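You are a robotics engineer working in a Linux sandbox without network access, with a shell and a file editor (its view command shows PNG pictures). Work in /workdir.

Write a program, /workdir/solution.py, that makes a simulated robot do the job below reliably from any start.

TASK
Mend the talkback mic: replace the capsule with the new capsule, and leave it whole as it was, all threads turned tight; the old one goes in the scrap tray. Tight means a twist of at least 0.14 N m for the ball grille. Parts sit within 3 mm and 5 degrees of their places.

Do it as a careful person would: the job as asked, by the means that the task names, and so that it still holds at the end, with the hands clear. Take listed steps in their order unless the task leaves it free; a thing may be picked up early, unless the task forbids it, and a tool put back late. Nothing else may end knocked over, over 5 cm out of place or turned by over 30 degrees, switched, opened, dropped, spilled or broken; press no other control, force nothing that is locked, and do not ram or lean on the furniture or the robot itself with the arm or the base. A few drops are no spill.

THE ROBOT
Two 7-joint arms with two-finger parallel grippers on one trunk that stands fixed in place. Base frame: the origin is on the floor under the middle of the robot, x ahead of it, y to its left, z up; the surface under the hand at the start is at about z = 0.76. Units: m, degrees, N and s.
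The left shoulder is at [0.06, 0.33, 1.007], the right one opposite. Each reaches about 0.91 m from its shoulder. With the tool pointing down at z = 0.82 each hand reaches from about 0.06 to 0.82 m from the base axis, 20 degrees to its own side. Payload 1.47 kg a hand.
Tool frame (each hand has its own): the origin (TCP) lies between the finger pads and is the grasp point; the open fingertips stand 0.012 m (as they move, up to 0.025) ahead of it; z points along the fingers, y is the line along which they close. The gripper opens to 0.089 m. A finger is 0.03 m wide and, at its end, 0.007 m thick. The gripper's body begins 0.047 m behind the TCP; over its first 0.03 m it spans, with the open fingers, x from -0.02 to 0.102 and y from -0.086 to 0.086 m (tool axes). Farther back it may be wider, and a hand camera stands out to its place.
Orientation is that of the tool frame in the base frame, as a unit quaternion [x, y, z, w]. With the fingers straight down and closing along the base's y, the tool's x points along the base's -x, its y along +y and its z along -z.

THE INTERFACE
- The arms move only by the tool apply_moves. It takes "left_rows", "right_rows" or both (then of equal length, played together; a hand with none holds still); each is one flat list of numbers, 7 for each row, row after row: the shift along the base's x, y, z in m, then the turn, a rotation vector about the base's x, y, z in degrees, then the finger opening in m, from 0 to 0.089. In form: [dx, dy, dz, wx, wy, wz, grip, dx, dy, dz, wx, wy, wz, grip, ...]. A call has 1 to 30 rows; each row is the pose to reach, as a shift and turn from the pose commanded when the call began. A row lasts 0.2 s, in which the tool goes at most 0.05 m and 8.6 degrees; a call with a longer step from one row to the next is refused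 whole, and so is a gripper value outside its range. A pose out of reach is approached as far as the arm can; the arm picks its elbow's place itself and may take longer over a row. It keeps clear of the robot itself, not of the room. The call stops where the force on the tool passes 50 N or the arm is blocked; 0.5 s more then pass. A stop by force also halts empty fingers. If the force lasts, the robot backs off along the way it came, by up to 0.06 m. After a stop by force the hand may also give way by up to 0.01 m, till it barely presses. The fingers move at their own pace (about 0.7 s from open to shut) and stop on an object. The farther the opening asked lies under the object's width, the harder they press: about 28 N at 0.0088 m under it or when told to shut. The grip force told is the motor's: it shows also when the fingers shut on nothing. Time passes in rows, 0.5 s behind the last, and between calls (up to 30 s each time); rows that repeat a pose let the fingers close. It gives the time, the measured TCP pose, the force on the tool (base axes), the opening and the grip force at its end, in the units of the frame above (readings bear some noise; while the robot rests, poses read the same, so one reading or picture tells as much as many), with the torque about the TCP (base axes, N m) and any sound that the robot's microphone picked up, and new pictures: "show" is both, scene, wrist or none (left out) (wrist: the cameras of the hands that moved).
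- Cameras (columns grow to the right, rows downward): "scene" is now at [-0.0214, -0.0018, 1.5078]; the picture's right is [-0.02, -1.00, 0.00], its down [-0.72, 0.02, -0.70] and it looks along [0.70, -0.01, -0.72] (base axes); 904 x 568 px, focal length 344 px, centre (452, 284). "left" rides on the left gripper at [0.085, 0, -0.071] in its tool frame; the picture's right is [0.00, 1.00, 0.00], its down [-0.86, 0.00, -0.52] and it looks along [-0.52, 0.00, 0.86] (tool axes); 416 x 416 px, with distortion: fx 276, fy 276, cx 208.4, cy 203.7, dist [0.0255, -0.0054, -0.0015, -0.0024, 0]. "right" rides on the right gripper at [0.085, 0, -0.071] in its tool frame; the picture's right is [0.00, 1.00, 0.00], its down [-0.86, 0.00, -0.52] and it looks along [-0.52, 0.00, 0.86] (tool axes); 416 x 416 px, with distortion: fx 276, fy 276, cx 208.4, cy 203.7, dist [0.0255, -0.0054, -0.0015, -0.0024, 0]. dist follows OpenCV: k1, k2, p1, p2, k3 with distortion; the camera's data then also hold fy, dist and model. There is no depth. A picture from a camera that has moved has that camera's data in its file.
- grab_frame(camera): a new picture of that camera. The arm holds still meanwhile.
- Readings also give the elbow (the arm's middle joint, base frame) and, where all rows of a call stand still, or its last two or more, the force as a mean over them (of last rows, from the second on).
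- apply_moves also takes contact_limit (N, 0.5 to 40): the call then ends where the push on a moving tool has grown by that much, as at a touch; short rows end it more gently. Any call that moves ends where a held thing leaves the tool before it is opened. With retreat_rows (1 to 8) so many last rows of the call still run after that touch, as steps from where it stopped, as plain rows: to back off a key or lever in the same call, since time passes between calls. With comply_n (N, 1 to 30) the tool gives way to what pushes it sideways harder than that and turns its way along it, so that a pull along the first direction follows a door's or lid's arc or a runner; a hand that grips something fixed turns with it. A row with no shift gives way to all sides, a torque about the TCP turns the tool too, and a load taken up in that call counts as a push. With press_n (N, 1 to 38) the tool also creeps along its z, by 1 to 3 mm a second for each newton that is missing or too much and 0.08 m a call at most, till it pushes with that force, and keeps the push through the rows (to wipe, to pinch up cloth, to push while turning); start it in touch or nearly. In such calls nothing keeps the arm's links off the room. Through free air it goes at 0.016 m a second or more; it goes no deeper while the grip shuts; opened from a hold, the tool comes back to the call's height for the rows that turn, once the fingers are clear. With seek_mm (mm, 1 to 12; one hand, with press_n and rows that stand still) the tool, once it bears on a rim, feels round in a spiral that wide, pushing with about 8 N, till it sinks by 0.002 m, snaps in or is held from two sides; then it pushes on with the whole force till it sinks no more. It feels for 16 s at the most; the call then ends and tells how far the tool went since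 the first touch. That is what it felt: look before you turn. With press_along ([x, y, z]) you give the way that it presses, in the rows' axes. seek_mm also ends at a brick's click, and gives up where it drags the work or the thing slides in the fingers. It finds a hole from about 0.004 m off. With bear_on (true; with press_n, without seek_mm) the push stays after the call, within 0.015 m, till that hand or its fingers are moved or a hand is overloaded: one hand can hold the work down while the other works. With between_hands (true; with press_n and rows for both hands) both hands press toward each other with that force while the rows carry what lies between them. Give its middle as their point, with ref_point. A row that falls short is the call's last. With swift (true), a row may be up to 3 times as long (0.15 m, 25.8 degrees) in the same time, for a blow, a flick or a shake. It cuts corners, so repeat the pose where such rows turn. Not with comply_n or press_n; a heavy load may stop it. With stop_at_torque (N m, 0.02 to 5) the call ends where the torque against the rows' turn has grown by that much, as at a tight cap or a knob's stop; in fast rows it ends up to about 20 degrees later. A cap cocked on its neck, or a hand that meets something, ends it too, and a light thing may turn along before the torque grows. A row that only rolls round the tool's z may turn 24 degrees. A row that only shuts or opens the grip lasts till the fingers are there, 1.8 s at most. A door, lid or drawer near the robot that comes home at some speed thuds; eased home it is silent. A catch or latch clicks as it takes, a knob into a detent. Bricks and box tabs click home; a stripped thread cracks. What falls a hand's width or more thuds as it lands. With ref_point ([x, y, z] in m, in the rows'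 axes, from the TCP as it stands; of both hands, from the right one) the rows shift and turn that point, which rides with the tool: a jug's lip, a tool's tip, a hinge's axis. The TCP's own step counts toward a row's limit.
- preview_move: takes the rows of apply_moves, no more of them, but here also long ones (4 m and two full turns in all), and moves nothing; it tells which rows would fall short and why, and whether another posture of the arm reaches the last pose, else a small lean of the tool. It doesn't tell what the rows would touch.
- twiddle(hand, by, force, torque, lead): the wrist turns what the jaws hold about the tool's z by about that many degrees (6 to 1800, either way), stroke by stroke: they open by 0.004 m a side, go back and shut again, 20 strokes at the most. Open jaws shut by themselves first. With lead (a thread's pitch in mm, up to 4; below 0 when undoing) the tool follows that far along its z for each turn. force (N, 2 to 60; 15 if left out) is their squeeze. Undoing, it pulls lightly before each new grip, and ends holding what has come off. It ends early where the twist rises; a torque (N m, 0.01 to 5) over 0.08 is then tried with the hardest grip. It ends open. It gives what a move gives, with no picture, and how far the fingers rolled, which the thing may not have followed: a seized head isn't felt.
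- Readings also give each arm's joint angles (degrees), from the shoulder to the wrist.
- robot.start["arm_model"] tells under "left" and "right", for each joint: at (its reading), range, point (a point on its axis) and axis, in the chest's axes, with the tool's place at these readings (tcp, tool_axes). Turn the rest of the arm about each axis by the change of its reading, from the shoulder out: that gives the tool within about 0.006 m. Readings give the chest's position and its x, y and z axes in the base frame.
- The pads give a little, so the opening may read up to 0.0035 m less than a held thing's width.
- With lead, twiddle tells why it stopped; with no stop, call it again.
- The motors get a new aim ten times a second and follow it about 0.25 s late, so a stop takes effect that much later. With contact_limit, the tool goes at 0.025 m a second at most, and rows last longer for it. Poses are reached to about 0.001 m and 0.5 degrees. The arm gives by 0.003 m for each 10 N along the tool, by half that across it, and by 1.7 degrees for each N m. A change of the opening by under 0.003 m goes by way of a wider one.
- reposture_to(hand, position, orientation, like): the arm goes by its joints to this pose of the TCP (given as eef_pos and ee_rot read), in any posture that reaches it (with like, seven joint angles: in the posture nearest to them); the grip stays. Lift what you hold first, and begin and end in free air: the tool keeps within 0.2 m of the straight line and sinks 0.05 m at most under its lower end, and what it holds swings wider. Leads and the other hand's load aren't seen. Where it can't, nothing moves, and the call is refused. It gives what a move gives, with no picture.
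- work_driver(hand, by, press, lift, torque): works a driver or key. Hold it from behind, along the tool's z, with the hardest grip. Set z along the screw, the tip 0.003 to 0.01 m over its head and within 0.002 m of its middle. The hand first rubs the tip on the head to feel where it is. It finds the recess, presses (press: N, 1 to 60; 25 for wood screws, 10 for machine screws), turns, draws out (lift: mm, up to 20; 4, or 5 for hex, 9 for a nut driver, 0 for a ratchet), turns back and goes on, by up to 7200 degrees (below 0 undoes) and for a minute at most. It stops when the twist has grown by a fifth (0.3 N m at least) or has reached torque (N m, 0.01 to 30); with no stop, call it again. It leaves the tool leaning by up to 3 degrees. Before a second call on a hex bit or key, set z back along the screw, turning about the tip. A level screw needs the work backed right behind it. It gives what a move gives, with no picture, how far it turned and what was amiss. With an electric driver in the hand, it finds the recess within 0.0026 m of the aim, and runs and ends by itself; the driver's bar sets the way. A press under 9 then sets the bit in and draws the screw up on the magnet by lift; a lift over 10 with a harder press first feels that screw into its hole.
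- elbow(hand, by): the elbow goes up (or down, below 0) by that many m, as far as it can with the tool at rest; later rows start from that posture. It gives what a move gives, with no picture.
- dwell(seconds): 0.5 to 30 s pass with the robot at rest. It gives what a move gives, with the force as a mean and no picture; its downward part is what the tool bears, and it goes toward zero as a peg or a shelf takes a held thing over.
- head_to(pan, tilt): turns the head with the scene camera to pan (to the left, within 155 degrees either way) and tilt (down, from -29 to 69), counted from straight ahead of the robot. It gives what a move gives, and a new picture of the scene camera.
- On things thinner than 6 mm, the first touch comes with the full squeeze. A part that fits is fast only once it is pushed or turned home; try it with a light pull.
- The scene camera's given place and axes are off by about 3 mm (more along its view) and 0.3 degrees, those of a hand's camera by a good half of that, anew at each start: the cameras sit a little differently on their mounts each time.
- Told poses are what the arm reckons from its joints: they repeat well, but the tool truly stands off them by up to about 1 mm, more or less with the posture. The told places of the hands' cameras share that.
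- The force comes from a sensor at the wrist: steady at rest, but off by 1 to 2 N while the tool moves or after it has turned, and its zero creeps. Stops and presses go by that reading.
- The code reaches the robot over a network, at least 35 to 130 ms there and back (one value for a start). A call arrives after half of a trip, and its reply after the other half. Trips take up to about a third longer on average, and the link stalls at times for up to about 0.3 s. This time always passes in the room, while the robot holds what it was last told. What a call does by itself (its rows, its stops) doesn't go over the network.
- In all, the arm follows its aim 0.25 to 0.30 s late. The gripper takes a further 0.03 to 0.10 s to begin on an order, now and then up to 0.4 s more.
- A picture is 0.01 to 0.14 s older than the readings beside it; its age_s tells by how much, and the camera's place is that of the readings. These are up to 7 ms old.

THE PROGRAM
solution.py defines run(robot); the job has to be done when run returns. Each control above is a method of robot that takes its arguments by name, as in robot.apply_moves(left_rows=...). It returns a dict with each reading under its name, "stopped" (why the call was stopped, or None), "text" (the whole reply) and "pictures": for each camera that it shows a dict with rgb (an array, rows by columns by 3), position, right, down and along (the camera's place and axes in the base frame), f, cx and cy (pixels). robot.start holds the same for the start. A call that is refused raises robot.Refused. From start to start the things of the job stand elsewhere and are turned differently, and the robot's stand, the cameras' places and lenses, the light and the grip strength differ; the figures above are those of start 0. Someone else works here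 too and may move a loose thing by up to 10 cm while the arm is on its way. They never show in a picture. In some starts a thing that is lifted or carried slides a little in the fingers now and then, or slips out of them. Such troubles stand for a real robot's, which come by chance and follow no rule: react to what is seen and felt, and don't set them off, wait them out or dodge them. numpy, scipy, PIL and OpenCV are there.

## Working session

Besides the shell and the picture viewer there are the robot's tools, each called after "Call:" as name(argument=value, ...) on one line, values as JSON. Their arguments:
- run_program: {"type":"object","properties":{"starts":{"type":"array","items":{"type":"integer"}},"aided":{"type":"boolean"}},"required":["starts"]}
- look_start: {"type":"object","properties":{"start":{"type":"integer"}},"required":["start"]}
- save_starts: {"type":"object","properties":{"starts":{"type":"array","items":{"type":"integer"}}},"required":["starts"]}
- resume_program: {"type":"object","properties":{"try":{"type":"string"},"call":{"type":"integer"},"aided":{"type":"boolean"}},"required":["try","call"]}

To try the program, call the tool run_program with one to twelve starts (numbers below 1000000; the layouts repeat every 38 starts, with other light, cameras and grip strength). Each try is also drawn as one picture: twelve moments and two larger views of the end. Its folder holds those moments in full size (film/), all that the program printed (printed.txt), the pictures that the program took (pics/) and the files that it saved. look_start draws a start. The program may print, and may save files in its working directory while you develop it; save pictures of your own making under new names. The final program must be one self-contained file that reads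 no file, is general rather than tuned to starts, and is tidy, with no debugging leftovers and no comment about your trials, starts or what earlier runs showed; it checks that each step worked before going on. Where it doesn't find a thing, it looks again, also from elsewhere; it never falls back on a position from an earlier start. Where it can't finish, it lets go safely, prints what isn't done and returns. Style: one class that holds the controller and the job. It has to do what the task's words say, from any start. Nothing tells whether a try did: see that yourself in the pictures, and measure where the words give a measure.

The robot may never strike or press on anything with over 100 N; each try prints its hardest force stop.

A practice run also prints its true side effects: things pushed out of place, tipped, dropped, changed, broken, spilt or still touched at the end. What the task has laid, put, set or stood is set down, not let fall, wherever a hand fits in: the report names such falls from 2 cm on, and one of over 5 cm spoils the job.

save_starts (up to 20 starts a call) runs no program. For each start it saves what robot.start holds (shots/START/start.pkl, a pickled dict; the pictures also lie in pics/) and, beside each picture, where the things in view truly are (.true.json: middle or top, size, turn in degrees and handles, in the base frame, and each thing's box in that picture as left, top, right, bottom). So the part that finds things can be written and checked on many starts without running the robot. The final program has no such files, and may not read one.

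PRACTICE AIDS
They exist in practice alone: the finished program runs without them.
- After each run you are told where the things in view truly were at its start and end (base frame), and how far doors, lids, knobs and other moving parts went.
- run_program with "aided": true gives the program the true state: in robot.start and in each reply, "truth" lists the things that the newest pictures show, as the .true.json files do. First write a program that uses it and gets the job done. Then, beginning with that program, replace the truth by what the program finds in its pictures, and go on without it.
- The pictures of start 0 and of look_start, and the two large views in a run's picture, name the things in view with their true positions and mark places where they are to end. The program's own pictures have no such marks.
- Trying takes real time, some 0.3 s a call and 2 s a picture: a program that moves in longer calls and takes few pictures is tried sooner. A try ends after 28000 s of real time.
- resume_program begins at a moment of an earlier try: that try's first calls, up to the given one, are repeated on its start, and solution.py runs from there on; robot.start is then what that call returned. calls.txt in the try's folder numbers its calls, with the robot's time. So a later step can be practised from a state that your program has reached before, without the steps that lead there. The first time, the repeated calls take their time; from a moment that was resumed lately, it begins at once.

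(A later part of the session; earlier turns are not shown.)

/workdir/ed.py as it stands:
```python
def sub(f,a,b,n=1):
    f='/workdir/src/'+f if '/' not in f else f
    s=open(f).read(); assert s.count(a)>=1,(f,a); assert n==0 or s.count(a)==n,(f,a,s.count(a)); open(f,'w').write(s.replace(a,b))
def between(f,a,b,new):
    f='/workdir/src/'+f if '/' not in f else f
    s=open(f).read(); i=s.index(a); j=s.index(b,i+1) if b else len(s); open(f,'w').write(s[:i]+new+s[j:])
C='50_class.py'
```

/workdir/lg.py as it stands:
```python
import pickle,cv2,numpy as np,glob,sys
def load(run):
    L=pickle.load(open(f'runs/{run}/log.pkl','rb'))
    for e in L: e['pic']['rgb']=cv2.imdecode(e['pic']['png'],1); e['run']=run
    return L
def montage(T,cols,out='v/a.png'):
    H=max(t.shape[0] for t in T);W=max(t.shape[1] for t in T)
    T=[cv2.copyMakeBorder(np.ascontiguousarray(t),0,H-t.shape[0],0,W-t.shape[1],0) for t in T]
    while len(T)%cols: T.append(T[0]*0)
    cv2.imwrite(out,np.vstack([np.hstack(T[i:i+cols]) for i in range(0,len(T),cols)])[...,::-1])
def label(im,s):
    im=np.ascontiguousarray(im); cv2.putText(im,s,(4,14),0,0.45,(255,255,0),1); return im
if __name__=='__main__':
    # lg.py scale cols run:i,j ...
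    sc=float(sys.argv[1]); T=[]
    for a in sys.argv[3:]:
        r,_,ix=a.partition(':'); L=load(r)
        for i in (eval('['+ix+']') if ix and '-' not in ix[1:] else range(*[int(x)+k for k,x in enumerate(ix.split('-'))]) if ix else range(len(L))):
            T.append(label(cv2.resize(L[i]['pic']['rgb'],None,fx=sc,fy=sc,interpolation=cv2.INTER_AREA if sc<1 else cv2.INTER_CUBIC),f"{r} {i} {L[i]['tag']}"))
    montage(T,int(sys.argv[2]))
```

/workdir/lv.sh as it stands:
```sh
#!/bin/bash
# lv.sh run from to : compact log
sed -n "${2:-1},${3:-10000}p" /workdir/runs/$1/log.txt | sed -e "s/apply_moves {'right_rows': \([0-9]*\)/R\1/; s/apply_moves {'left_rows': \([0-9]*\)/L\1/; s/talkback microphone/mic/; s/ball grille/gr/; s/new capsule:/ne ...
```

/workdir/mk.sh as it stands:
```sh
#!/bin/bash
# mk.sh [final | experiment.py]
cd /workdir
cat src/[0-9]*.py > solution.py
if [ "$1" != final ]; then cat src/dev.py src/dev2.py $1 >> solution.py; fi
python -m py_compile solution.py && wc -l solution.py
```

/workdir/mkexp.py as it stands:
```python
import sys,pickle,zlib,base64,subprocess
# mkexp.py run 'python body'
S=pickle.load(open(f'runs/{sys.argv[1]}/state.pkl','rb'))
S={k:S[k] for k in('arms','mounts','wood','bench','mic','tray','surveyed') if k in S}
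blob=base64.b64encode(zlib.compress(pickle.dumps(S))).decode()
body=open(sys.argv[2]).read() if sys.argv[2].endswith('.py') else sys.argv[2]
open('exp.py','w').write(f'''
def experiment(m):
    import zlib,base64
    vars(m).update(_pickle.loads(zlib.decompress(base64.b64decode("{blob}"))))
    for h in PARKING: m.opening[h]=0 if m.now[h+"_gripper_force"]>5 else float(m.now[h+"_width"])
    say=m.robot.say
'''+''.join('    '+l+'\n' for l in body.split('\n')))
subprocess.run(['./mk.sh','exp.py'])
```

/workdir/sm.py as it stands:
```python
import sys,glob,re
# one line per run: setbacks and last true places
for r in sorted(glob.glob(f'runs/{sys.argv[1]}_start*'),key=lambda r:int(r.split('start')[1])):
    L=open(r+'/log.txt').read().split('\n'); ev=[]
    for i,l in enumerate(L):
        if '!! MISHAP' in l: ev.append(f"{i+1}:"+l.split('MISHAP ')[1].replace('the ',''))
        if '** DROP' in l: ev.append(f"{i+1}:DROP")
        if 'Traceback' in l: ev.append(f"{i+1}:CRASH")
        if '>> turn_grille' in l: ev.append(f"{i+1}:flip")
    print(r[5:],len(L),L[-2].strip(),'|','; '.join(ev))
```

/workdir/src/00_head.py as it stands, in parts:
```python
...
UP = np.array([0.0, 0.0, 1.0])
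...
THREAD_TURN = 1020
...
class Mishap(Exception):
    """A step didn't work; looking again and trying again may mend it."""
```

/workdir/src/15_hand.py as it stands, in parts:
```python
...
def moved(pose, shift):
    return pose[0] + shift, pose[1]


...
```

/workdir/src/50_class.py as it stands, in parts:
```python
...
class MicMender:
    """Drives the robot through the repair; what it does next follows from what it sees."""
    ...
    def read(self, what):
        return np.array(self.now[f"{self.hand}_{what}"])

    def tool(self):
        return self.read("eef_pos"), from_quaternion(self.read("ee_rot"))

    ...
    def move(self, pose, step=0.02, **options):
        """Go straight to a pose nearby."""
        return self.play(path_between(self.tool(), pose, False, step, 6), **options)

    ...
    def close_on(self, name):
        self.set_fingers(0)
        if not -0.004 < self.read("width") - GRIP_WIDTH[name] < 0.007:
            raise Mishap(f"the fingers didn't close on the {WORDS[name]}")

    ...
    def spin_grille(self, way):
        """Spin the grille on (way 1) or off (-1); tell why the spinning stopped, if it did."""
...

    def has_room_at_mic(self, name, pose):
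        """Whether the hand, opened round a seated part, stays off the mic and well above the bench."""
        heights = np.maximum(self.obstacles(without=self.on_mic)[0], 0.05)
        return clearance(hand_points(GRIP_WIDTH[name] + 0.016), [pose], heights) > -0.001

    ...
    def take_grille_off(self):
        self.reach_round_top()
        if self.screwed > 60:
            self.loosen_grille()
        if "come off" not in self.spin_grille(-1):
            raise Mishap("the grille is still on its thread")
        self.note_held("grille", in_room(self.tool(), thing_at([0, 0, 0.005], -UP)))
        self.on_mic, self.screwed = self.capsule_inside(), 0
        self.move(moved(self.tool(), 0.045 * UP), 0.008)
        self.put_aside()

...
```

Call:
resume_program(try="025_start3", call=46, aided=true)

```text
start 3: the program ran to its end; ended at 182 s after 19 calls; force stops 0; side effects: grille is still touched; picture: runs/026_start3/film.png
truly, at the start (base frame, m): new capsule middle [0.696, -0.123, 0.775], turned 35.0 degrees; ball grille middle [0.585, -0.08, 0.874], turned -90.0 degrees; scrap tray top [0.575, 0.145, 0.764], turned -88.0 degrees; talkback microphone middle [0.585, -0.08, 0.808], turned -90.0 degrees; scrap tray middle [0.575, 0.145, 0.772], turned -88.0 degrees; capsule holder middle [0.575, 0.035, 0.766], turned -90.0 degrees
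truly, at the end (base frame, m): new capsule middle [0.696, -0.123, 0.775], turned 35.0 degrees; ball grille middle [0.585, -0.08, 0.913], turned -79.0 degrees; capsule middle [0.585, -0.08, 0.863], turned -90.0 degrees; scrap tray top [0.575, 0.145, 0.764], turned -88.0 degrees; talkback microphone middle [0.585, -0.08, 0.808], turned -90.0 degrees; capsule holder middle [0.575, 0.035, 0.766], turned -90.0 degrees; pedal circuit board middle [0.765, 0.05, 0.77], turned -86.0 degrees; scrap tray middle [0.575, 0.145, 0.772], turned -88.0 degrees; rechargeable cell middle [0.8, -0.17, 0.771], turned -90.0 degrees; block battery middle [0.835, -0.075, 0.784], turned -55.0 degrees; cell tray middle [0.8, -0.198, 0.766], turned -90.0 degrees; rechargeable cell middle [0.8, -0.226, 0.771], turned -90.0 degrees; cordless soldering iron middle [0.945, -0.015, 0.832], turned -90.0 degrees; open pedal shell middle [0.74, 0.195, 0.778], turned -114.0 degrees; heat knob middle [0.89, 0.085, 0.822], turned to 0.0 degrees (shut 0.0, open 270.0); soldering station switch middle [0.909, 0.045, 0.815], turned to -12.0 degrees (shut -12.0, open 12.0)
truly, parts that move: heat knob turns from 0 (shut) to 270 (open) degrees: 0 at the start, 0 to 0 on the way, 0 at the end; left spring contact slides from 0 (shut) to 5 (open) mm: -0 at the start, -0 to -0 on the way, -0 at the end; right spring contact slides from 0 (shut) to 5 (open) mm: -0 at the start, -0 to -0 on the way, -0 at the end; soldering station switch turns from -12 (shut) to 12 (open) degrees: -12 at the start, -12 to -12 on the way, -12 at the end
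```

```bash
cd /workdir && ls -d runs/026*; ./lv.sh $(basename $(ls -d runs/026*)) 1 40 200
```

```text
runs/026_start3
#1 R4} t=172.8 p=[0.585,-0.0811,0.8807] F=[0.13,-0.03,0.1] T=[-0.02,0.01,0.0] w=0.0505 J=[-111,-39,124,95,35,65,-22] 
#2 R2} t=173.8 p=[0.585,-0.081,0.8825] F=[-0.1,-0.1,0.1] T=[0.01,0.0,-0.02] w=0.0505 J=[-111,-39,124,95,35,65,-22] 
#3 pic 0 right new:[0.696,-0.123,0.775]/35.0/0 gr:[0.585,-0.08,0.88]/-80.0/0 mic:[0.585,-0.08,0.808]/-90.0/0
#4 R2} t=174.8 p=[0.5849,-0.081,0.884] F=[0.2,-0.1,-0.4] T=[0.02,0.03,-0.01] w=0.0505 J=[-111,-39,124,95,35,65,-22] 
#5 pic 1 right new:[0.696,-0.123,0.775]/35.0/0 gr:[0.585,-0.08,0.88]/-79.0/0 mic:[0.585,-0.08,0.808]/-90.0/0
#6 R2} t=175.8 p=[0.5849,-0.0808,0.8859] F=[0.2,0.0,-0.5] T=[0.0,0.02,-0.01] w=0.0505 J=[-111,-39,124,95,35,65,-22] 
#7 pic 2 right new:[0.696,-0.123,0.775]/35.0/0 gr:[0.585,-0.08,0.882]/-79.0/0 mic:[0.585,-0.08,0.808]/-90.0/0
#8 R2} t=176.9 p=[0.5849,-0.0809,0.8887] F=[0.2,-0.2,-0.5] T=[0.01,0.02,0.0] w=0.0505 J=[-111,-38,124,95,34,66,-22] 
#9 pic 3 right new:[0.696,-0.123,0.775]/35.0/0 gr:[0.585,-0.08,0.885]/-79.0/0 mic:[0.585,-0.08,0.808]/-90.0/0
#10 R2} t=177.9 p=[0.5847,-0.0801,0.8908] F=[-0.1,0.0,-0.5] T=[-0.01,-0.02,-0.02] w=0.0505 J=[-111,-38,124,94,34,66,-22] 
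#11 pic 4 right new:[0.696,-0.123,0.775]/35.0/0 gr:[0.585,-0.079,0.887]/-79.0/0 mic:[0.585,-0.08,0.808]/-90.0/0
#12 R2} t=178.9 p=[0.5849,-0.08,0.8928] F=[0.3,-0.3,-0.5] T=[0.05,0.03,-0.02] w=0.0505 J=[-111,-38,124,94,34,66,-22] 
#13 pic 5 right new:[0.696,-0.123,0.775]/35.0/0 gr:[0.585,-0.079,0.889]/-79.0/0 mic:[0.585,-0.08,0.808]/-90.0/0
#14 R2} t=179.9 p=[0.5849,-0.0801,0.8945] F=[-0.1,-0.2,-0.4] T=[0.02,-0.03,-0.01] w=0.0505 J=[-111,-38,124,94,34,66,-22] 
#15 pic 6 right new:[0.696,-0.123,0.775]/35.0/0 gr:[0.585,-0.079,0.891]/-79.0/0 mic:[0.585,-0.08,0.808]/-90.0/0
#16 R2} t=180.9 p=[0.5846,-0.0803,0.8966] F=[0.0,0.0,-0.4] T=[-0.01,0.0,0.0] w=0.0505 J=[-111,-38,123,94,34,67,-21] 
#17 pic 7 right new:[0.696,-0.123,0.775]/35.0/0 gr:[0.585,-0.079,0.893]/-79.0/0 mic:[0.585,-0.08,0.808]/-90.0/0
#18 R3} t=182.2 p=[0.5852,-0.0806,0.9164] F=[0.0,-0.2,-0.7] T=[0.04,0.0,-0.01] w=0.0505 J=[-110,-37,122,92,33,69,-21] 
#19 pic 8 right new:[0.696,-0.123,0.775]/35.0/0 gr:[0.585,-0.08,0.913]/-79.0/0 capsule:[0.585,-0.08,0.863]/-90.0/0 mic:[0.585,-0.08,0.808]/-90.0/0
 cpu 0.205
```

```bash
cd /workdir && python - <<'E'
from ed import *
sub(C,'''        if "come off" not in self.spin_grille(-1):
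            raise Mishap("the grille is still on its thread")
''','''        if not (self.screwed > 0 and "come off" in self.spin_grille(-1) or self.grille_lifts_freely()):
            self.screwed = THREAD_TURN
            raise Mishap("the grille is still on its thread")
''')
sub(C,'''    def has_room_at_mic(self''','''    def grille_lifts_freely(self):
        """Lift the grille a little; if the mic's weight comes with it, set it down again."""
        idle = self.read("wrist_force")[2]
        self.close_on("grille")
        self.move(moved(self.tool(), 0.005 * UP))
        free = idle - self.read("wrist_force")[2] < 2
        if not free:
            self.move(moved(self.tool(), -0.005 * UP))
        return free

    def has_room_at_mic(self''')
E
grep -n "^#1[5-9] " runs/025_start3/log.txt | cut -c1-120; python mkexp.py 025_start3 'm.on_mic="grille"
print(m.grille_lifts_freely()); m.let_go(); m.robot.grab_frame(camera="right")'
```

```text
24:#15 pic 6 right check_mic new capsule:[0.696, -0.123, 0.775]/35.0/0 ball grille:[0.585, -0.08, 0.874]/-90.0/0 talkbac
26:#16 apply_moves {'right_rows': 3} t=41.6 p=[0.5854, -0.0801, 0.9177] F=[6.0, 2.1, 1.3] T=[-0.32, 0.9, -0.02] w=0.076 
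27:#17 apply_moves {'right_rows': 9, 'contact_limit': 5} t=44.0 p=[0.5844, -0.0801, 0.8801] F=[-0.1, 0.0, 0.0] T=[0.01, 
28:#18 pic 7 right check_mic new capsule:[0.696, -0.123, 0.775]/35.0/0 ball grille:[0.585, -0.08, 0.874]/-90.0/0 talkbac
30:#19 apply_moves {'right_rows': 2} t=45.1 p=[0.586, -0.0801, 0.8793] F=[-0.1, 0.0, 0.1] T=[0.02, -0.03, -0.01] w=0.076
1608 solution.py
```

Call:
resume_program(try="025_start3", call=18, aided=true)

```text
start 3: the program ran to its end; ended at 51 s after 6 calls; force stops 0; side effects: none; picture: runs/027_start3/film.png
truly, at the start (base frame, m): new capsule middle [0.696, -0.123, 0.775], turned 35.0 degrees; ball grille middle [0.585, -0.08, 0.874], turned -90.0 degrees; scrap tray top [0.575, 0.145, 0.764], turned -88.0 degrees; talkback microphone middle [0.585, -0.08, 0.808], turned -90.0 degrees; scrap tray middle [0.575, 0.145, 0.772], turned -88.0 degrees; capsule holder middle [0.575, 0.035, 0.766], turned -90.0 degrees
truly, at the end (base frame, m): new capsule middle [0.696, -0.123, 0.775], turned 35.0 degrees; ball grille middle [0.585, -0.08, 0.874], turned -90.0 degrees; scrap tray top [0.575, 0.145, 0.764], turned -88.0 degrees; talkback microphone middle [0.585, -0.08, 0.808], turned -90.0 degrees; capsule holder middle [0.575, 0.035, 0.766], turned -90.0 degrees; pedal circuit board middle [0.765, 0.05, 0.77], turned -86.0 degrees; scrap tray middle [0.575, 0.145, 0.772], turned -88.0 degrees; rechargeable cell middle [0.8, -0.17, 0.771], turned -90.0 degrees; block battery middle [0.835, -0.075, 0.784], turned -55.0 degrees; rechargeable cell middle [0.8, -0.198, 0.771], turned -90.0 degrees; cell tray middle [0.8, -0.198, 0.766], turned -90.0 degrees; rechargeable cell middle [0.8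, -0.226, 0.771], turned -90.0 degrees; cordless soldering iron middle [0.945, -0.015, 0.832], turned -90.0 degrees; open pedal shell middle [0.74, 0.195, 0.778], turned -114.0 degrees; heat knob middle [0.89, 0.085, 0.822], turned to 0.0 degrees (shut 0.0, open 270.0); soldering station switch middle [0.909, 0.045, 0.815], turned to -12.0 degrees (shut -12.0, open 12.0)
truly, parts that move: heat knob turns from 0 (shut) to 270 (open) degrees: 0 at the start, 0 to 0 on the way, 0 at the end; left spring contact slides from 0 (shut) to 5 (open) mm: -0 at the start, -0 to -0 on the way, -0 at the end; right spring contact slides from 0 (shut) to 5 (open) mm: -0 at the start, -0 to -0 on the way, -0 at the end; soldering station switch turns from -12 (shut) to 12 (open) degrees: -12 at the start, -12 to -12 on the way, -12 at the end
False
```

```bash
cd /workdir && ./lv.sh 027_start3 1 40 200
```

```text
#1 R4} t=45.8 p=[0.5852,-0.0805,0.8805] F=[-1.02,-1.61,1.18] T=[0.01,-0.03,0.01] w=0.0521 J=[19,26,8,96,-5,58,3] 
#2 R2} t=46.7 p=[0.5851,-0.0805,0.8805] F=[2.4,-0.5,-6.2] T=[0.03,-0.11,-0.02] w=0.0521 J=[19,26,8,96,-5,58,4] 
#3 R2} t=47.7 p=[0.5851,-0.0805,0.8805] F=[-0.7,-2.3,0.0] T=[-0.03,0.01,-0.02] w=0.0521 J=[19,26,8,96,-5,58,4] 
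#4 R4} t=49.3 p=[0.5849,-0.0799,0.8802] F=[-0.1,-0.24,-0.03] T=[-0.01,-0.02,-0.01] w=0.0679 J=[18,26,8,97,-4,58,3] 
#5 R4} t=50.6 p=[0.5847,-0.0801,0.9354] F=[-0.4,0.0,0.0] T=[-0.01,-0.05,-0.01] w=0.0679 J=[18,23,9,92,-4,65,3] 
#6 pic 0 right new:[0.696,-0.123,0.775]/35.0/0 gr:[0.585,-0.08,0.874]/-90.0/0 mic:[0.585,-0.08,0.808]/-90.0/0
 cpu 0.0302
```

```bash
cd /workdir && cp inj.py inj_a.py && cat >> inj_a.py <<'E'

# the two nearest layouts get the early grille drop
_survey=MicMender.survey
def _sv(self):
    _survey(self)
    if abs(self.mic.centre[0]-0.585)<0.01 and abs(self.mic.centre[1]+0.08)<0.01:
        self.inj.update(name='grille',phase=False,rows=3); print('now: grille False 3')
MicMender.survey=_sv
E
./mk.sh inj_a.py
```

```text
1629 solution.py
```

Call:
run_program(starts=[3,11,100,101,102,103,104,105,106,107,108,109], aided=true)

```text
start 3: the program ran to its end; ended at 431 s after 159 calls; force stops 0; side effects: none; picture: runs/028_start3/film.png
truly, at the start (base frame, m): new capsule middle [0.696, -0.123, 0.775], turned 35.0 degrees; ball grille middle [0.585, -0.08, 0.874], turned -90.0 degrees; scrap tray top [0.575, 0.145, 0.764], turned -88.0 degrees; talkback microphone middle [0.585, -0.08, 0.808], turned -90.0 degrees; scrap tray middle [0.575, 0.145, 0.772], turned -88.0 degrees; capsule holder middle [0.575, 0.035, 0.766], turned -90.0 degrees
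truly, at the end (base frame, m): ball grille middle [0.585, -0.081, 0.874], turned -75.0 degrees; capsule middle [0.573, 0.144, 0.779], turned -73.0 degrees; scrap tray top [0.575, 0.145, 0.764], turned -88.0 degrees
truly, parts that move: heat knob turns from 0 (shut) to 270 (open) degrees: 0 at the start, 0 to 0 on the way, 0 at the end; left spring contact slides from 0 (shut) to 5 (open) mm: -0 at the start, -0 to -0 on the way, -0 at the end; soldering station switch turns from -12 (shut) to 12 (open) degrees: -12 at the start, -12 to -12 on the way, -12 at the end; right spring contact slides from 0 (shut) to 5 (open) mm: -0 at the start, -0 to -0 on the way, -0 at the end; lead drawer slides from 0 (shut) to 320 (open) mm: 0 at the start, 0 to 0 on the way, 0 at the end; tool drawer slides from 0 (shut) to 320 (open) mm: 0 at the start, 0 to 0 on the way, 0 at the end
test drop: grille False 3
now: grille False 3
Setback: the ball grille slipped out of the fingers.
Setback: the mic isn't where it was.
The mic is mended.

start 11: the program ran to its end; ended at 474 s after 164 calls; force stops 0; side effects: none; picture: runs/028_start11/film.png
truly, at the start (base frame, m): new capsule middle [0.783, -0.112, 0.775], turned 43.0 degrees; ball grille middle [0.685, -0.23, 0.874], turned -90.0 degrees; scrap tray top [0.675, -0.005, 0.764], turned -88.0 degrees; talkback microphone middle [0.685, -0.23, 0.808], turned -90.0 degrees; capsule holder middle [0.675, -0.115, 0.766], turned -90.0 degrees
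truly, at the end (base frame, m): new capsule middle [0.685, -0.23, 0.863], turned 83.0 degrees; ball grille middle [0.685, -0.23, 0.874], turned -90.0 degrees; capsule middle [0.673, -0.006, 0.779], turned -71.0 degrees; scrap tray top [0.675, -0.005, 0.764], turned -88.0 degrees
truly, parts that move: left spring contact slides from 0 (shut) to 5 (open) mm: -0 at the start, -0 to -0 on the way, -0 at the end; heat knob turns from 0 (shut) to 270 (open) degrees: 0 at the start, 0 to 0 on the way, 0 at the end; soldering station switch turns from -12 (shut) to 12 (open) degrees: -12 at the start, -12 to -12 on the way, -12 at the end; lead drawer slides from 0 (shut) to 320 (open) mm: 0 at the start, 0 to 0 on the way, 0 at the end; tool drawer slides from 0 (shut) to 320 (open) mm: 0 at the start, 0 to 0 on the way, 0 at the end
test drop: new False 11
Setback: the new capsule slipped out of the fingers.
The mic is mended.

start 100: the program ran to its end; ended at 500 s after 197 calls; force stops 0; side effects: none; picture: runs/028_start100/film.png
truly, at the start (base frame, m): new capsule middle [0.567, -0.056, 0.775], turned 143.0 degrees; ball grille middle [0.635, -0.18, 0.874], turned -90.0 degrees; scrap tray top [0.625, 0.045, 0.764], turned -88.0 degrees; talkback microphone middle [0.635, -0.18, 0.808], turned -90.0 degrees; capsule holder middle [0.625, -0.065, 0.766], turned -90.0 degrees
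truly, at the end (base frame, m): ball grille middle [0.635, -0.18, 0.874], turned -37.0 degrees; capsule middle [0.624, 0.044, 0.779], turned -68.0 degrees; scrap tray top [0.625, 0.045, 0.764], turned -88.0 degrees
truly, parts that move: left spring contact slides from 0 (shut) to 5 (open) mm: -0 at the start, -0 to -0 on the way, -0 at the end; heat knob turns from 0 (shut) to 270 (open) degrees: 0 at the start, 0 to 0 on the way, 0 at the end; soldering station switch turns from -12 (shut) to 12 (open) degrees: -12 at the start, -12 to -12 on the way, -12 at the end; lead drawer slides from 0 (shut) to 320 (open) mm: 0 at the start, 0 to 0 on the way, 0 at the end; tool drawer slides from 0 (shut) to 320 (open) mm: 0 at the start, 0 to 0 on the way, 0 at the end
test drop: grille True 8
Setback: the ball grille slipped out of the fingers.
The mic is mended.

start 101: the program ran to its end; ended at 405 s after 152 calls; force stops 0; side effects: none; picture: runs/028_start101/film.png
truly, at the start (base frame, m): new capsule middle [0.553, -0.13, 0.775], turned -98.0 degrees; ball grille middle [0.635, -0.18, 0.874], turned -90.0 degrees; scrap tray top [0.625, 0.045, 0.764], turned -88.0 degrees; talkback microphone middle [0.635, -0.18, 0.808], turned -90.0 degrees; scrap tray middle [0.625, 0.045, 0.772], turned -88.0 degrees; capsule holder middle [0.625, -0.065, 0.766], turned -90.0 degrees
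truly, at the end (base frame, m): new capsule middle [0.635, -0.18, 0.863], turned -107.0 degrees; ball grille middle [0.635, -0.18, 0.874], turned -85.0 degrees; capsule middle [0.624, 0.044, 0.779], turned -71.0 degrees; scrap tray top [0.625, 0.045, 0.764], turned -88.0 degrees
truly, parts that move: left spring contact slides from 0 (shut) to 5 (open) mm: -0 at the start, -0 to -0 on the way, -0 at the end; heat knob turns from 0 (shut) to 270 (open) degrees: 0 at the start, 0 to 0 on the way, 0 at the end; soldering station switch turns from -12 (shut) to 12 (open) degrees: -12 at the start, -12 to -12 on the way, -12 at the end; right spring contact slides from 0 (shut) to 5 (open) mm: -0 at the start, -0 to -0 on the way, -0 at the end; lead drawer slides from 0 (shut) to 320 (open) mm: 0 at the start, 0 to 0 on the way, 0 at the end; tool drawer slides from 0 (shut) to 320 (open) mm: 0 at the start, 0 to 0 on the way, 0 at the end
test drop: grille False 4
Setback: the ball grille slipped out of the fingers.
The mic is mended.

start 102: the program ran to its end; ended at 1104 s after 374 calls; force stops 0; side effects: none; picture: runs/028_start102/film.png
truly, at the start (base frame, m): new capsule middle [0.783, 0.028, 0.775], turned -152.0 degrees; ball grille middle [0.685, -0.13, 0.874], turned -90.0 degrees; scrap tray top [0.675, 0.095, 0.764], turned -88.0 degrees; talkback microphone middle [0.685, -0.13, 0.808], turned -90.0 degrees; scrap tray middle [0.675, 0.095, 0.772], turned -88.0 degrees; capsule holder middle [0.675, -0.015, 0.766], turned -90.0 degrees
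truly, at the end (base frame, m): new capsule middle [0.818, 0.083, 0.773], turned 58.0 degrees; ball grille middle [0.601, -0.24, 0.786], turned -96.0 degrees; capsule middle [0.677, 0.096, 0.779], turned -72.0 degrees; scrap tray top [0.675, 0.095, 0.764], turned -88.0 degrees
truly, parts that move: left spring contact slides from 0 (shut) to 5 (open) mm: -0 at the start, -0 to -0 on the way, -0 at the end; heat knob turns from 0 (shut) to 270 (open) degrees: 0 at the start, 0 to 0 on the way, 0 at the end; soldering station switch turns from -12 (shut) to 12 (open) degrees: -12 at the start, -12 to -12 on the way, -12 at the end; tool drawer slides from 0 (shut) to 320 (open) mm: 0 at the start, 0 to 0 on the way, 0 at the end; lead drawer slides from 0 (shut) to 320 (open) mm: 0 at the start, 0 to 0 on the way, 0 at the end; amplifier power switch turns from -12 (shut) to 12 (open) degrees: -12 at the start, -12 to -12 on the way, -12 at the end; amplifier volume knob turns from 0 (shut) to 270 (open) degrees: 0 at the start, 0 to 0 on the way, 0 at the end; amplifier tone knob turns from 0 (shut) to 270 (open) degrees: 135 at the start, 135 to 135 on the way, 135 at the end
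test drop: new False 10
Setback: the new capsule slipped out of the fingers.
Setback: the new capsule isn't in sight.
Setback: the new capsule isn't in sight.
Setback: the new capsule isn't in sight.
Setback: the new capsule isn't in sight.
Setback: the new capsule isn't in sight.
Not done: the new capsule isn't fast in the mic; the ball grille isn't screwed tight over it.

start 103: the program ran to its end; ended at 430 s after 146 calls; force stops 0; side effects: none; picture: runs/028_start103/film.png
truly, at the start (base frame, m): new capsule middle [0.858, -0.095, 0.775], turned -171.0 degrees; ball grille middle [0.685, -0.13, 0.874], turned -90.0 degrees; scrap tray top [0.675, 0.095, 0.764], turned -88.0 degrees; scrap tray middle [0.675, 0.095, 0.772], turned -88.0 degrees
truly, at the end (base frame, m): new capsule middle [0.685, -0.131, 0.863], turned -174.0 degrees; ball grille middle [0.685, -0.131, 0.874], turned -78.0 degrees; capsule middle [0.678, 0.096, 0.779], turned -69.0 degrees; scrap tray top [0.675, 0.095, 0.764], turned -88.0 degrees
truly, parts that move: heat knob turns from 0 (shut) to 270 (open) degrees: 0 at the start, 0 to 0 on the way, 0 at the end; left spring contact slides from 0 (shut) to 5 (open) mm: -0 at the start, -0 to -0 on the way, -0 at the end; soldering station switch turns from -12 (shut) to 12 (open) degrees: -12 at the start, -12 to -12 on the way, -12 at the end; lead drawer slides from 0 (shut) to 320 (open) mm: 0 at the start, 0 to 0 on the way, 0 at the end; tool drawer slides from 0 (shut) to 320 (open) mm: 0 at the start, 0 to 0 on the way, 0 at the end
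test drop: old False 1
The mic is mended.

start 104: the program ran to its end; ended at 390 s after 139 calls; force stops 0; side effects: none; picture: runs/028_start104/film.png
truly, at the start (base frame, m): new capsule middle [0.691, -0.069, 0.775], turned 179.0 degrees; ball grille middle [0.635, -0.18, 0.874], turned -90.0 degrees; scrap tray top [0.625, 0.045, 0.764], turned -88.0 degrees; scrap tray middle [0.625, 0.045, 0.772], turned -88.0 degrees; capsule holder middle [0.625, -0.065, 0.766], turned -90.0 degrees
truly, at the end (base frame, m): new capsule middle [0.634, -0.18, 0.863], turned 179.0 degrees; ball grille middle [0.634, -0.18, 0.874], turned 94.0 degrees; capsule middle [0.623, 0.044, 0.779], turned -71.0 degrees; scrap tray top [0.626, 0.045, 0.764], turned -88.0 degrees
truly, parts that move: heat knob turns from 0 (shut) to 270 (open) degrees: 0 at the start, 0 to 0 on the way, 0 at the end; soldering station switch turns from -12 (shut) to 12 (open) degrees: -12 at the start, -12 to -12 on the way, -12 at the end; right spring contact slides from 0 (shut) to 5 (open) mm: -0 at the start, -0 to -0 on the way, -0 at the end; left spring contact slides from 0 (shut) to 5 (open) mm: -0 at the start, -0 to -0 on the way, -0 at the end; lead drawer slides from 0 (shut) to 320 (open) mm: 0 at the start, 0 to 0 on the way, 0 at the end; tool drawer slides from 0 (shut) to 320 (open) mm: 0 at the start, 0 to 0 on the way, 0 at the end
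test drop: grille True 15
Setback: the ball grille slipped out of the fingers.
The mic is mended.

start 105: the program ran to its end; ended at 473 s after 167 calls; force stops 0; side effects: none; picture: runs/028_start105/film.png
truly, at the start (base frame, m): new capsule middle [0.602, -0.196, 0.775], turned 75.0 degrees; ball grille middle [0.685, -0.13, 0.874], turned -90.0 degrees; scrap tray top [0.675, 0.095, 0.764], turned -88.0 degrees; scrap tray middle [0.675, 0.095, 0.772], turned -88.0 degrees; capsule holder middle [0.675, -0.015, 0.766], turned -90.0 degrees
truly, at the end (base frame, m): new capsule middle [0.686, -0.131, 0.863], turned 104.0 degrees; ball grille middle [0.686, -0.131, 0.874], turned -92.0 degrees; capsule middle [0.674, 0.101, 0.777], turned 35.0 degrees; scrap tray top [0.674, 0.099, 0.764], turned -90.0 degrees
truly, parts that move: left spring contact slides from 0 (shut) to 5 (open) mm: -0 at the start, -0 to -0 on the way, -0 at the end; heat knob turns from 0 (shut) to 270 (open) degrees: 0 at the start, 0 to 0 on the way, 0 at the end; soldering station switch turns from -12 (shut) to 12 (open) degrees: -12 at the start, -12 to -12 on the way, -12 at the end; lead drawer slides from 0 (shut) to 320 (open) mm: 0 at the start, 0 to 0 on the way, 0 at the end; tool drawer slides from 0 (shut) to 320 (open) mm: 0 at the start, 0 to 0 on the way, 0 at the end
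test drop: old False 14
Setback: the old capsule slipped out of the fingers.
The mic is mended.

start 106: the program ran to its end; ended at 550 s after 208 calls; force stops 0; side effects: none; picture: runs/028_start106/film.png
truly, at the start (base frame, m): new capsule middle [0.609, -0.079, 0.775], turned -59.0 degrees; ball grille middle [0.685, -0.18, 0.874], turned -90.0 degrees; scrap tray top [0.675, 0.045, 0.764], turned -88.0 degrees
truly, at the end (base frame, m): new capsule middle [0.684, -0.181, 0.863], turned 46.0 degrees; ball grille middle [0.684, -0.181, 0.874], turned -89.0 degrees; capsule middle [0.677, 0.047, 0.779], turned -72.0 degrees; scrap tray top [0.676, 0.045, 0.764], turned -88.0 degrees
truly, parts that move: heat knob turns from 0 (shut) to 270 (open) degrees: 0 at the start, 0 to 0 on the way, 0 at the end; soldering station switch turns from -12 (shut) to 12 (open) degrees: -12 at the start, -12 to -12 on the way, -12 at the end; left spring contact slides from 0 (shut) to 5 (open) mm: -0 at the start, -0 to -0 on the way, -0 at the end; lead drawer slides from 0 (shut) to 320 (open) mm: 0 at the start, 0 to 0 on the way, 0 at the end; tool drawer slides from 0 (shut) to 320 (open) mm: 0 at the start, 0 to 0 on the way, 0 at the end
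test drop: new False 8
Setback: the new capsule slipped out of the fingers.
Setback: the new capsule sits oddly in the fingers.
The mic is mended.

start 107: the program ran to its end; ended at 426 s after 150 calls; force stops 0; side effects: none; picture: runs/028_start107/film.png
truly, at the start (base frame, m): new capsule middle [0.76, 0.001, 0.775], turned -81.0 degrees; ball grille middle [0.635, -0.03, 0.874], turned -90.0 degrees; scrap tray top [0.625, 0.195, 0.764], turned -88.0 degrees; scrap tray middle [0.625, 0.195, 0.772], turned -88.0 degrees; capsule holder middle [0.625, 0.085, 0.766], turned -90.0 degrees
truly, at the end (base frame, m): new capsule middle [0.635, -0.03, 0.863], turned -84.0 degrees; ball grille middle [0.635, -0.03, 0.874], turned 79.0 degrees; capsule middle [0.629, 0.198, 0.779], turned -73.0 degrees; scrap tray top [0.626, 0.195, 0.764], turned -88.0 degrees
truly, parts that move: heat knob turns from 0 (shut) to 270 (open) degrees: 0 at the start, 0 to 0 on the way, 0 at the end; left spring contact slides from 0 (shut) to 5 (open) mm: -0 at the start, -0 to -0 on the way, -0 at the end; right spring contact slides from 0 (shut) to 5 (open) mm: -0 at the start, -0 to -0 on the way, -0 at the end; tool drawer slides from 0 (shut) to 320 (open) mm: 0 at the start, 0 to 0 on the way, 0 at the end; soldering station switch turns from -12 (shut) to 12 (open) degrees: -12 at the start, -12 to -12 on the way, -12 at the end
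test drop: grille False 2
Setback: the ball grille slipped out of the fingers.
The mic is mended.

start 108: the program ran to its end; ended at 430 s after 156 calls; force stops 0; side effects: none; picture: runs/028_start108/film.png
truly, at the start (base frame, m): new capsule middle [0.717, 0.013, 0.775], turned 56.0 degrees; ball grille middle [0.635, -0.13, 0.874], turned -90.0 degrees; scrap tray top [0.625, 0.095, 0.764], turned -88.0 degrees; scrap tray middle [0.625, 0.095, 0.772], turned -88.0 degrees; talkback microphone middle [0.635, -0.13, 0.808], turned -90.0 degrees; capsule holder middle [0.625, -0.015, 0.766], turned -90.0 degrees; pliers middle [0.674, 0.325, 0.768], turned -62.0 degrees; tool drawer middle [0.48, 0.085, 0.623], slid to 0.0 (shut 0.0, open 0.32); open pedal shell middle [0.79, 0.145, 0.778], turned -114.0 degrees
truly, at the end (base frame, m): new capsule middle [0.635, -0.13, 0.863], turned 41.0 degrees; ball grille middle [0.635, -0.13, 0.874], turned -79.0 degrees; capsule middle [0.624, 0.095, 0.779], turned -73.0 degrees; scrap tray top [0.625, 0.095, 0.764], turned -88.0 degrees
truly, parts that move: tool drawer slides from 0 (shut) to 320 (open) mm: 0 at the start, 0 to 0 on the way, 0 at the end; left spring contact slides from 0 (shut) to 5 (open) mm: -0 at the start, -0 to -0 on the way, -0 at the end; heat knob turns from 0 (shut) to 270 (open) degrees: 0 at the start, 0 to 0 on the way, 0 at the end; soldering station switch turns from -12 (shut) to 12 (open) degrees: -12 at the start, -12 to -12 on the way, -12 at the end; lead drawer slides from 0 (shut) to 320 (open) mm: 0 at the start, 0 to 0 on the way, 0 at the end
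test drop: new False 14
Setback: the new capsule slipped out of the fingers.
The mic is mended.

start 109: the program ran to its end; ended at 412 s after 148 calls; force stops 0; side effects: none; picture: runs/028_start109/film.png
truly, at the start (base frame, m): new capsule middle [0.657, 0.021, 0.775], turned -131.0 degrees; ball grille middle [0.585, -0.08, 0.874], turned -90.0 degrees; scrap tray top [0.575, 0.145, 0.764], turned -88.0 degrees; scrap tray middle [0.575, 0.145, 0.772], turned -88.0 degrees; capsule holder middle [0.575, 0.035, 0.766], turned -90.0 degrees; talkback microphone middle [0.585, -0.08, 0.808], turned -90.0 degrees; open pedal shell middle [0.74, 0.195, 0.778], turned -114.0 degrees; pliers middle [0.624, 0.376, 0.768], turned -62.0 degrees; tool drawer middle [0.43, 0.135, 0.623], slid to 0.0 (shut 0.0, open 0.32); pedal circuit board middle [0.765, 0.05, 0.77], turned -86.0 degrees
truly, at the end (base frame, m): new capsule middle [0.586, -0.08, 0.863], turned -135.0 degrees; ball grille middle [0.586, -0.08, 0.874], turned -77.0 degrees; capsule middle [0.573, 0.144, 0.779], turned -72.0 degrees; scrap tray top [0.575, 0.145, 0.764], turned -88.0 degrees
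truly, parts that move: tool drawer slides from 0 (shut) to 320 (open) mm: 0 at the start, 0 to 0 on the way, 0 at the end; left spring contact slides from 0 (shut) to 5 (open) mm: -0 at the start, -0 to -0 on the way, -0 at the end; heat knob turns from 0 (shut) to 270 (open) degrees: 0 at the start, 0 to 0 on the way, 0 at the end; soldering station switch turns from -12 (shut) to 12 (open) degrees: -12 at the start, -12 to -12 on the way, -12 at the end
test drop: new False 15
now: grille False 3
Setback: the ball grille slipped out of the fingers.
The mic is mended.
```

```bash
cd /workdir; python sm.py 028 | cut -c1-220; ./lv.sh 028_start102 108 190 150 | grep -v "^#[0-9]* R" | sed -e 's/ gr:[^ ]*//; s/ capsule:[^ ]*//; s/ mic:[^ ]*//' | head -50
```

```text
028_start3 250 cpu 28.4347 | 44:DROP; 48:ball grille slipped out of fingers in take_grille_off; 160:mic isn't where it was in inspect_mic
028_start11 256 cpu 32.731 | 116:DROP; 119:new capsule slipped out of fingers in fit_new_capsule
028_start100 302 cpu 35.207 | 154:DROP; 157:ball grille slipped out of fingers in inspect_mic; 196:flip
028_start101 239 cpu 17.6986 | 44:DROP; 48:ball grille slipped out of fingers in take_grille_off
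028_start102 467 cpu 381.3138 | 111:DROP; 114:new capsule slipped out of fingers in inspect_mic; 184:new capsule isn't in sight in locate; 252:new capsule isn't in sight in locate; 323:new capsule isn't in sight in locat
028_start103 229 cpu 20.8623 | 73:DROP
028_start104 219 cpu 16.2735 | 166:DROP; 172:ball grille slipped out of fingers in put_grille_on
028_start105 261 cpu 25.3841 | 75:DROP; 78:old capsule slipped out of fingers in put_down
028_start106 329 cpu 46.7003 | 111:DROP; 114:new capsule slipped out of fingers in inspect_mic; 193:new capsule sits oddly in fingers in line_up
028_start107 237 cpu 20.9454 | 43:DROP; 47:ball grille slipped out of fingers in take_grille_off
028_start108 252 cpu 18.7532 | 120:DROP; 123:new capsule slipped out of fingers in line_up
028_start109 235 cpu 18.7822 | 44:DROP; 48:ball grille slipped out of fingers in take_grille_off
 >> inspect_mic
 ** DROP at [ 0.6859 -0.1151 0.9309]
 !! MISHAP the new capsule slipped out of the fingers in inspect_mic
 >> clear_hands
 >> next_step
 >> inspect_mic
#81 pic 20 right inspect_mic new:[0.818,0.083,0.773]/58.0/90
 mic True c=[0.6863,-0.131,0.7604] a=[0.0,0.0,1.0] s=0.86 e=0.93 None c=[0.7007,-0.1397,0.8711] a=[-0.53,-0.85,-0.02] s=0.16 e=0.31
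 >> fit_new_capsule
 >> locate:new
#83 pic 21 right locate:new new:[0.818,0.083,0.773]/58.0/90
#85 pic 22 right locate:new new:[0.818,0.083,0.773]/58.0/90
#87 pic 23 right locate:new new:[0.818,0.083,0.773]/58.0/90
#89 pic 24 right locate:new new:[0.818,0.083,0.773]/58.0/90
 locate c=[0.8184,0.0839,0.7731] a=[0.85,-0.53,-0.02] s=0.61 e=0.83
 >> fetch:new
 >> locate:new
#91 L23} t=283.1 p=[0.7936,0.0759,0.8511] F=[0.9,-0.6,-1.7] T=[0.09,0.04,0.02] w=0.0888 J=[15,66,11,39,-11,61,95] 
#92 pic 25 left locate:new new:[0.818,0.083,0.773]/58.0/90
#93 L27} t=290.3 p=[0.8014,0.1052,0.8476] F=[0.8,-0.4,-1.1] T=[0.06,0.06,0.02] w=0.0888 J=[6,68,31,40,-32,62,-82] 
#94 pic 26 left locate:new new:[0.818,0.083,0.773]/58.0/90
#95 L2} t=295.3 p=[0.8036,0.1033,0.8485] F=[0.5,-0.1,-1.1] T=[0.01,0.02,0.01] w=0.0888 J=[7,69,31,37,-31,64,-82] 
#96 pic 27 left locate:new new:[0.818,0.083,0.773]/58.0/90
#97 L27} t=301.9 p=[0.7949,0.0749,0.8486] F=[0.6,-0.2,-2.1] T=[0.02,0.0,0.02] w=0.0888 J=[16,67,10,38,-10,61,94] 
#98 pic 28 left locate:new new:[0.818,0.083,0.773]/58.0/90
#99 L14} t=311.6 p=[0.7553,0.1041,0.965] F=[1.1,-0.2,-2.0] T=[0.01,0.07,0.01] w=0.0888 J=[3,47,29,58,-24,65,10] 
#100 pic 29 left locate:new new:[0.818,0.083,0.773]/58.0/90
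#101 L6} t=316.6 p=[0.8319,0.1228,0.9054] F=[1.3,-0.6,-1.5] T=[0.03,-0.03,0.04] w=0.0888 J=[1,49,17,77,-36,12,25] 
#102 pic 30 left locate:new new:[0.818,0.083,0.773]/58.0/90
#103 L7} t=322.1 p=[0.8016,0.2443,0.9642] F=[1.5,-0.1,-1.8] T=[0.02,0.13,0.02] w=0.0888 J=[-5,52,27,48,-23,68,8] 
#104 pic 31 left locate:new new:[0.818,0.083,0.773]/58.0/90
#105 L6} t=327.3 p=[0.6747,0.181,0.9752] F=[0.7,-0.3,-1.6] T=[0.05,0.09,0.02] w=0.0888 J=[-6,37,30,69,-18,79,9] 
#106 pic 32 left locate:new new:[0.818,0.083,0.773]/58.0/90
#107 L7} t=330.5 p=[0.6308,0.0214,0.9642] F=[1.3,-0.3,-1.9] T=[0.01,0.09,0.01] w=0.0888 J=[-2,29,38,90,-22,53,13] 
#108 pic 33 left locate:new new:[0.818,0.083,0.773]/58.0/90
#109 L6} t=334.4 p=[0.7659,-0.0174,0.9402] F=[1.2,-0.5,-1.6] T=[0.02,0.03,0.01] w=0.0888 J=[9,51,29,63,-31,42,14] 
#110 pic 34 left locate:new new:[0.818,0.083,0.773]/58.0/90
#111 L20} t=341.4 p=[0.6904,-0.1062,0.857] F=[0.4,-0.2,-1.8] T=[0.0,-0.02,0.02] w=0.0888 J=[30,60,10,48,-11,57,125] 
#112 pic 35 left locate:new new:[0.818,0.083,0.773]/58.0/90
#113 L10} t=345.8 p=[0.6831,-0.1263,0.8565] F=[0.9,-0.5,-2.3] T=[0.04,0.05,0.02] w=0.0888 J=[29,64,18,42,-19,61,67] 
#114 pic 36 left locate:new new:[0.818,0.083,0.773]/58.0/90
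#115 L19} t=356.6 p=[0.9125,0.2916,0.9334] F=[1.5,-0.5,-1.7] T=[0.06,-0.03,0.07] w=0.0888 J=[-8,61,20,51,-30,26,14] 
#116 pic 37 left locate:new new:[0.818,0.083,0.773]/58.0/90
#117 L6} t=360.9 p=[0.8107,0.3971,0.9411] F=[1.5,-0.2,-1.4] T=[0.05,0.08,0.04] w=0.0888 J=[-23,41,25,78,-26,35,14] 
#118 pic 38 left locate:new new:[0.818,0.083,0.773]/58.0/90
#119 L6} t=365.7 p=[0.6991,0.4058,0.9761] F=[1.2,-0.4,-1.9] T=[0.07,0.16,0.02] w=0.0888 J=[-23,39,27,64,-16,81,8] 
#120 pic 39 left locate:new new:[0.818,0.083,0.773]/58.0/90
#121 L8} t=369.7 p=[0.5284,0.2849,0.9741] F=[1.1,-0.1,-1.6] T=[0.02,0.15,0.03] w=0.0888 J=[-32,0,38,116,0,64,0] 
#122 pic 40 left locate:new new:[0.818,0.083,0.773]/58.0/90
#123 L8} t=373.4 p=[0.4652,0.0911,0.9754] F=[1.1,-0.3,-1.8] T=[0.06,0.15,0.02] w=0.0888 J=[-18,0,48,116,0,64,0] 
```

```bash
cd /workdir && python lg.py 1.1 4 028_start102:23,24,25,26; grep -c "locate c=" runs/028_start102/log.txt; grep "locate c=" runs/028_start102/log.txt
```

```text
6
   locate c=[0.7844, 0.0287, 0.7757] a=[-0.02, -0.05, 1.0] s=0.88 e=0.99
   locate c=[0.8184, 0.0839, 0.7731] a=[0.85, -0.53, -0.02] s=0.61 e=0.83
   locate c=[0.8186, 0.0839, 0.773] a=[0.85, -0.52, -0.0] s=0.63 e=0.81
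   locate c=[0.8183, 0.0841, 0.7729] a=[0.85, -0.53, -0.02] s=0.59 e=0.81
   locate c=[0.8178, 0.0853, 0.7746] a=[0.87, -0.49, -0.08] s=0.63 e=0.80
   locate c=[0.8183, 0.0849, 0.774] a=[0.85, -0.53, -0.02] s=0.61 e=0.82
```

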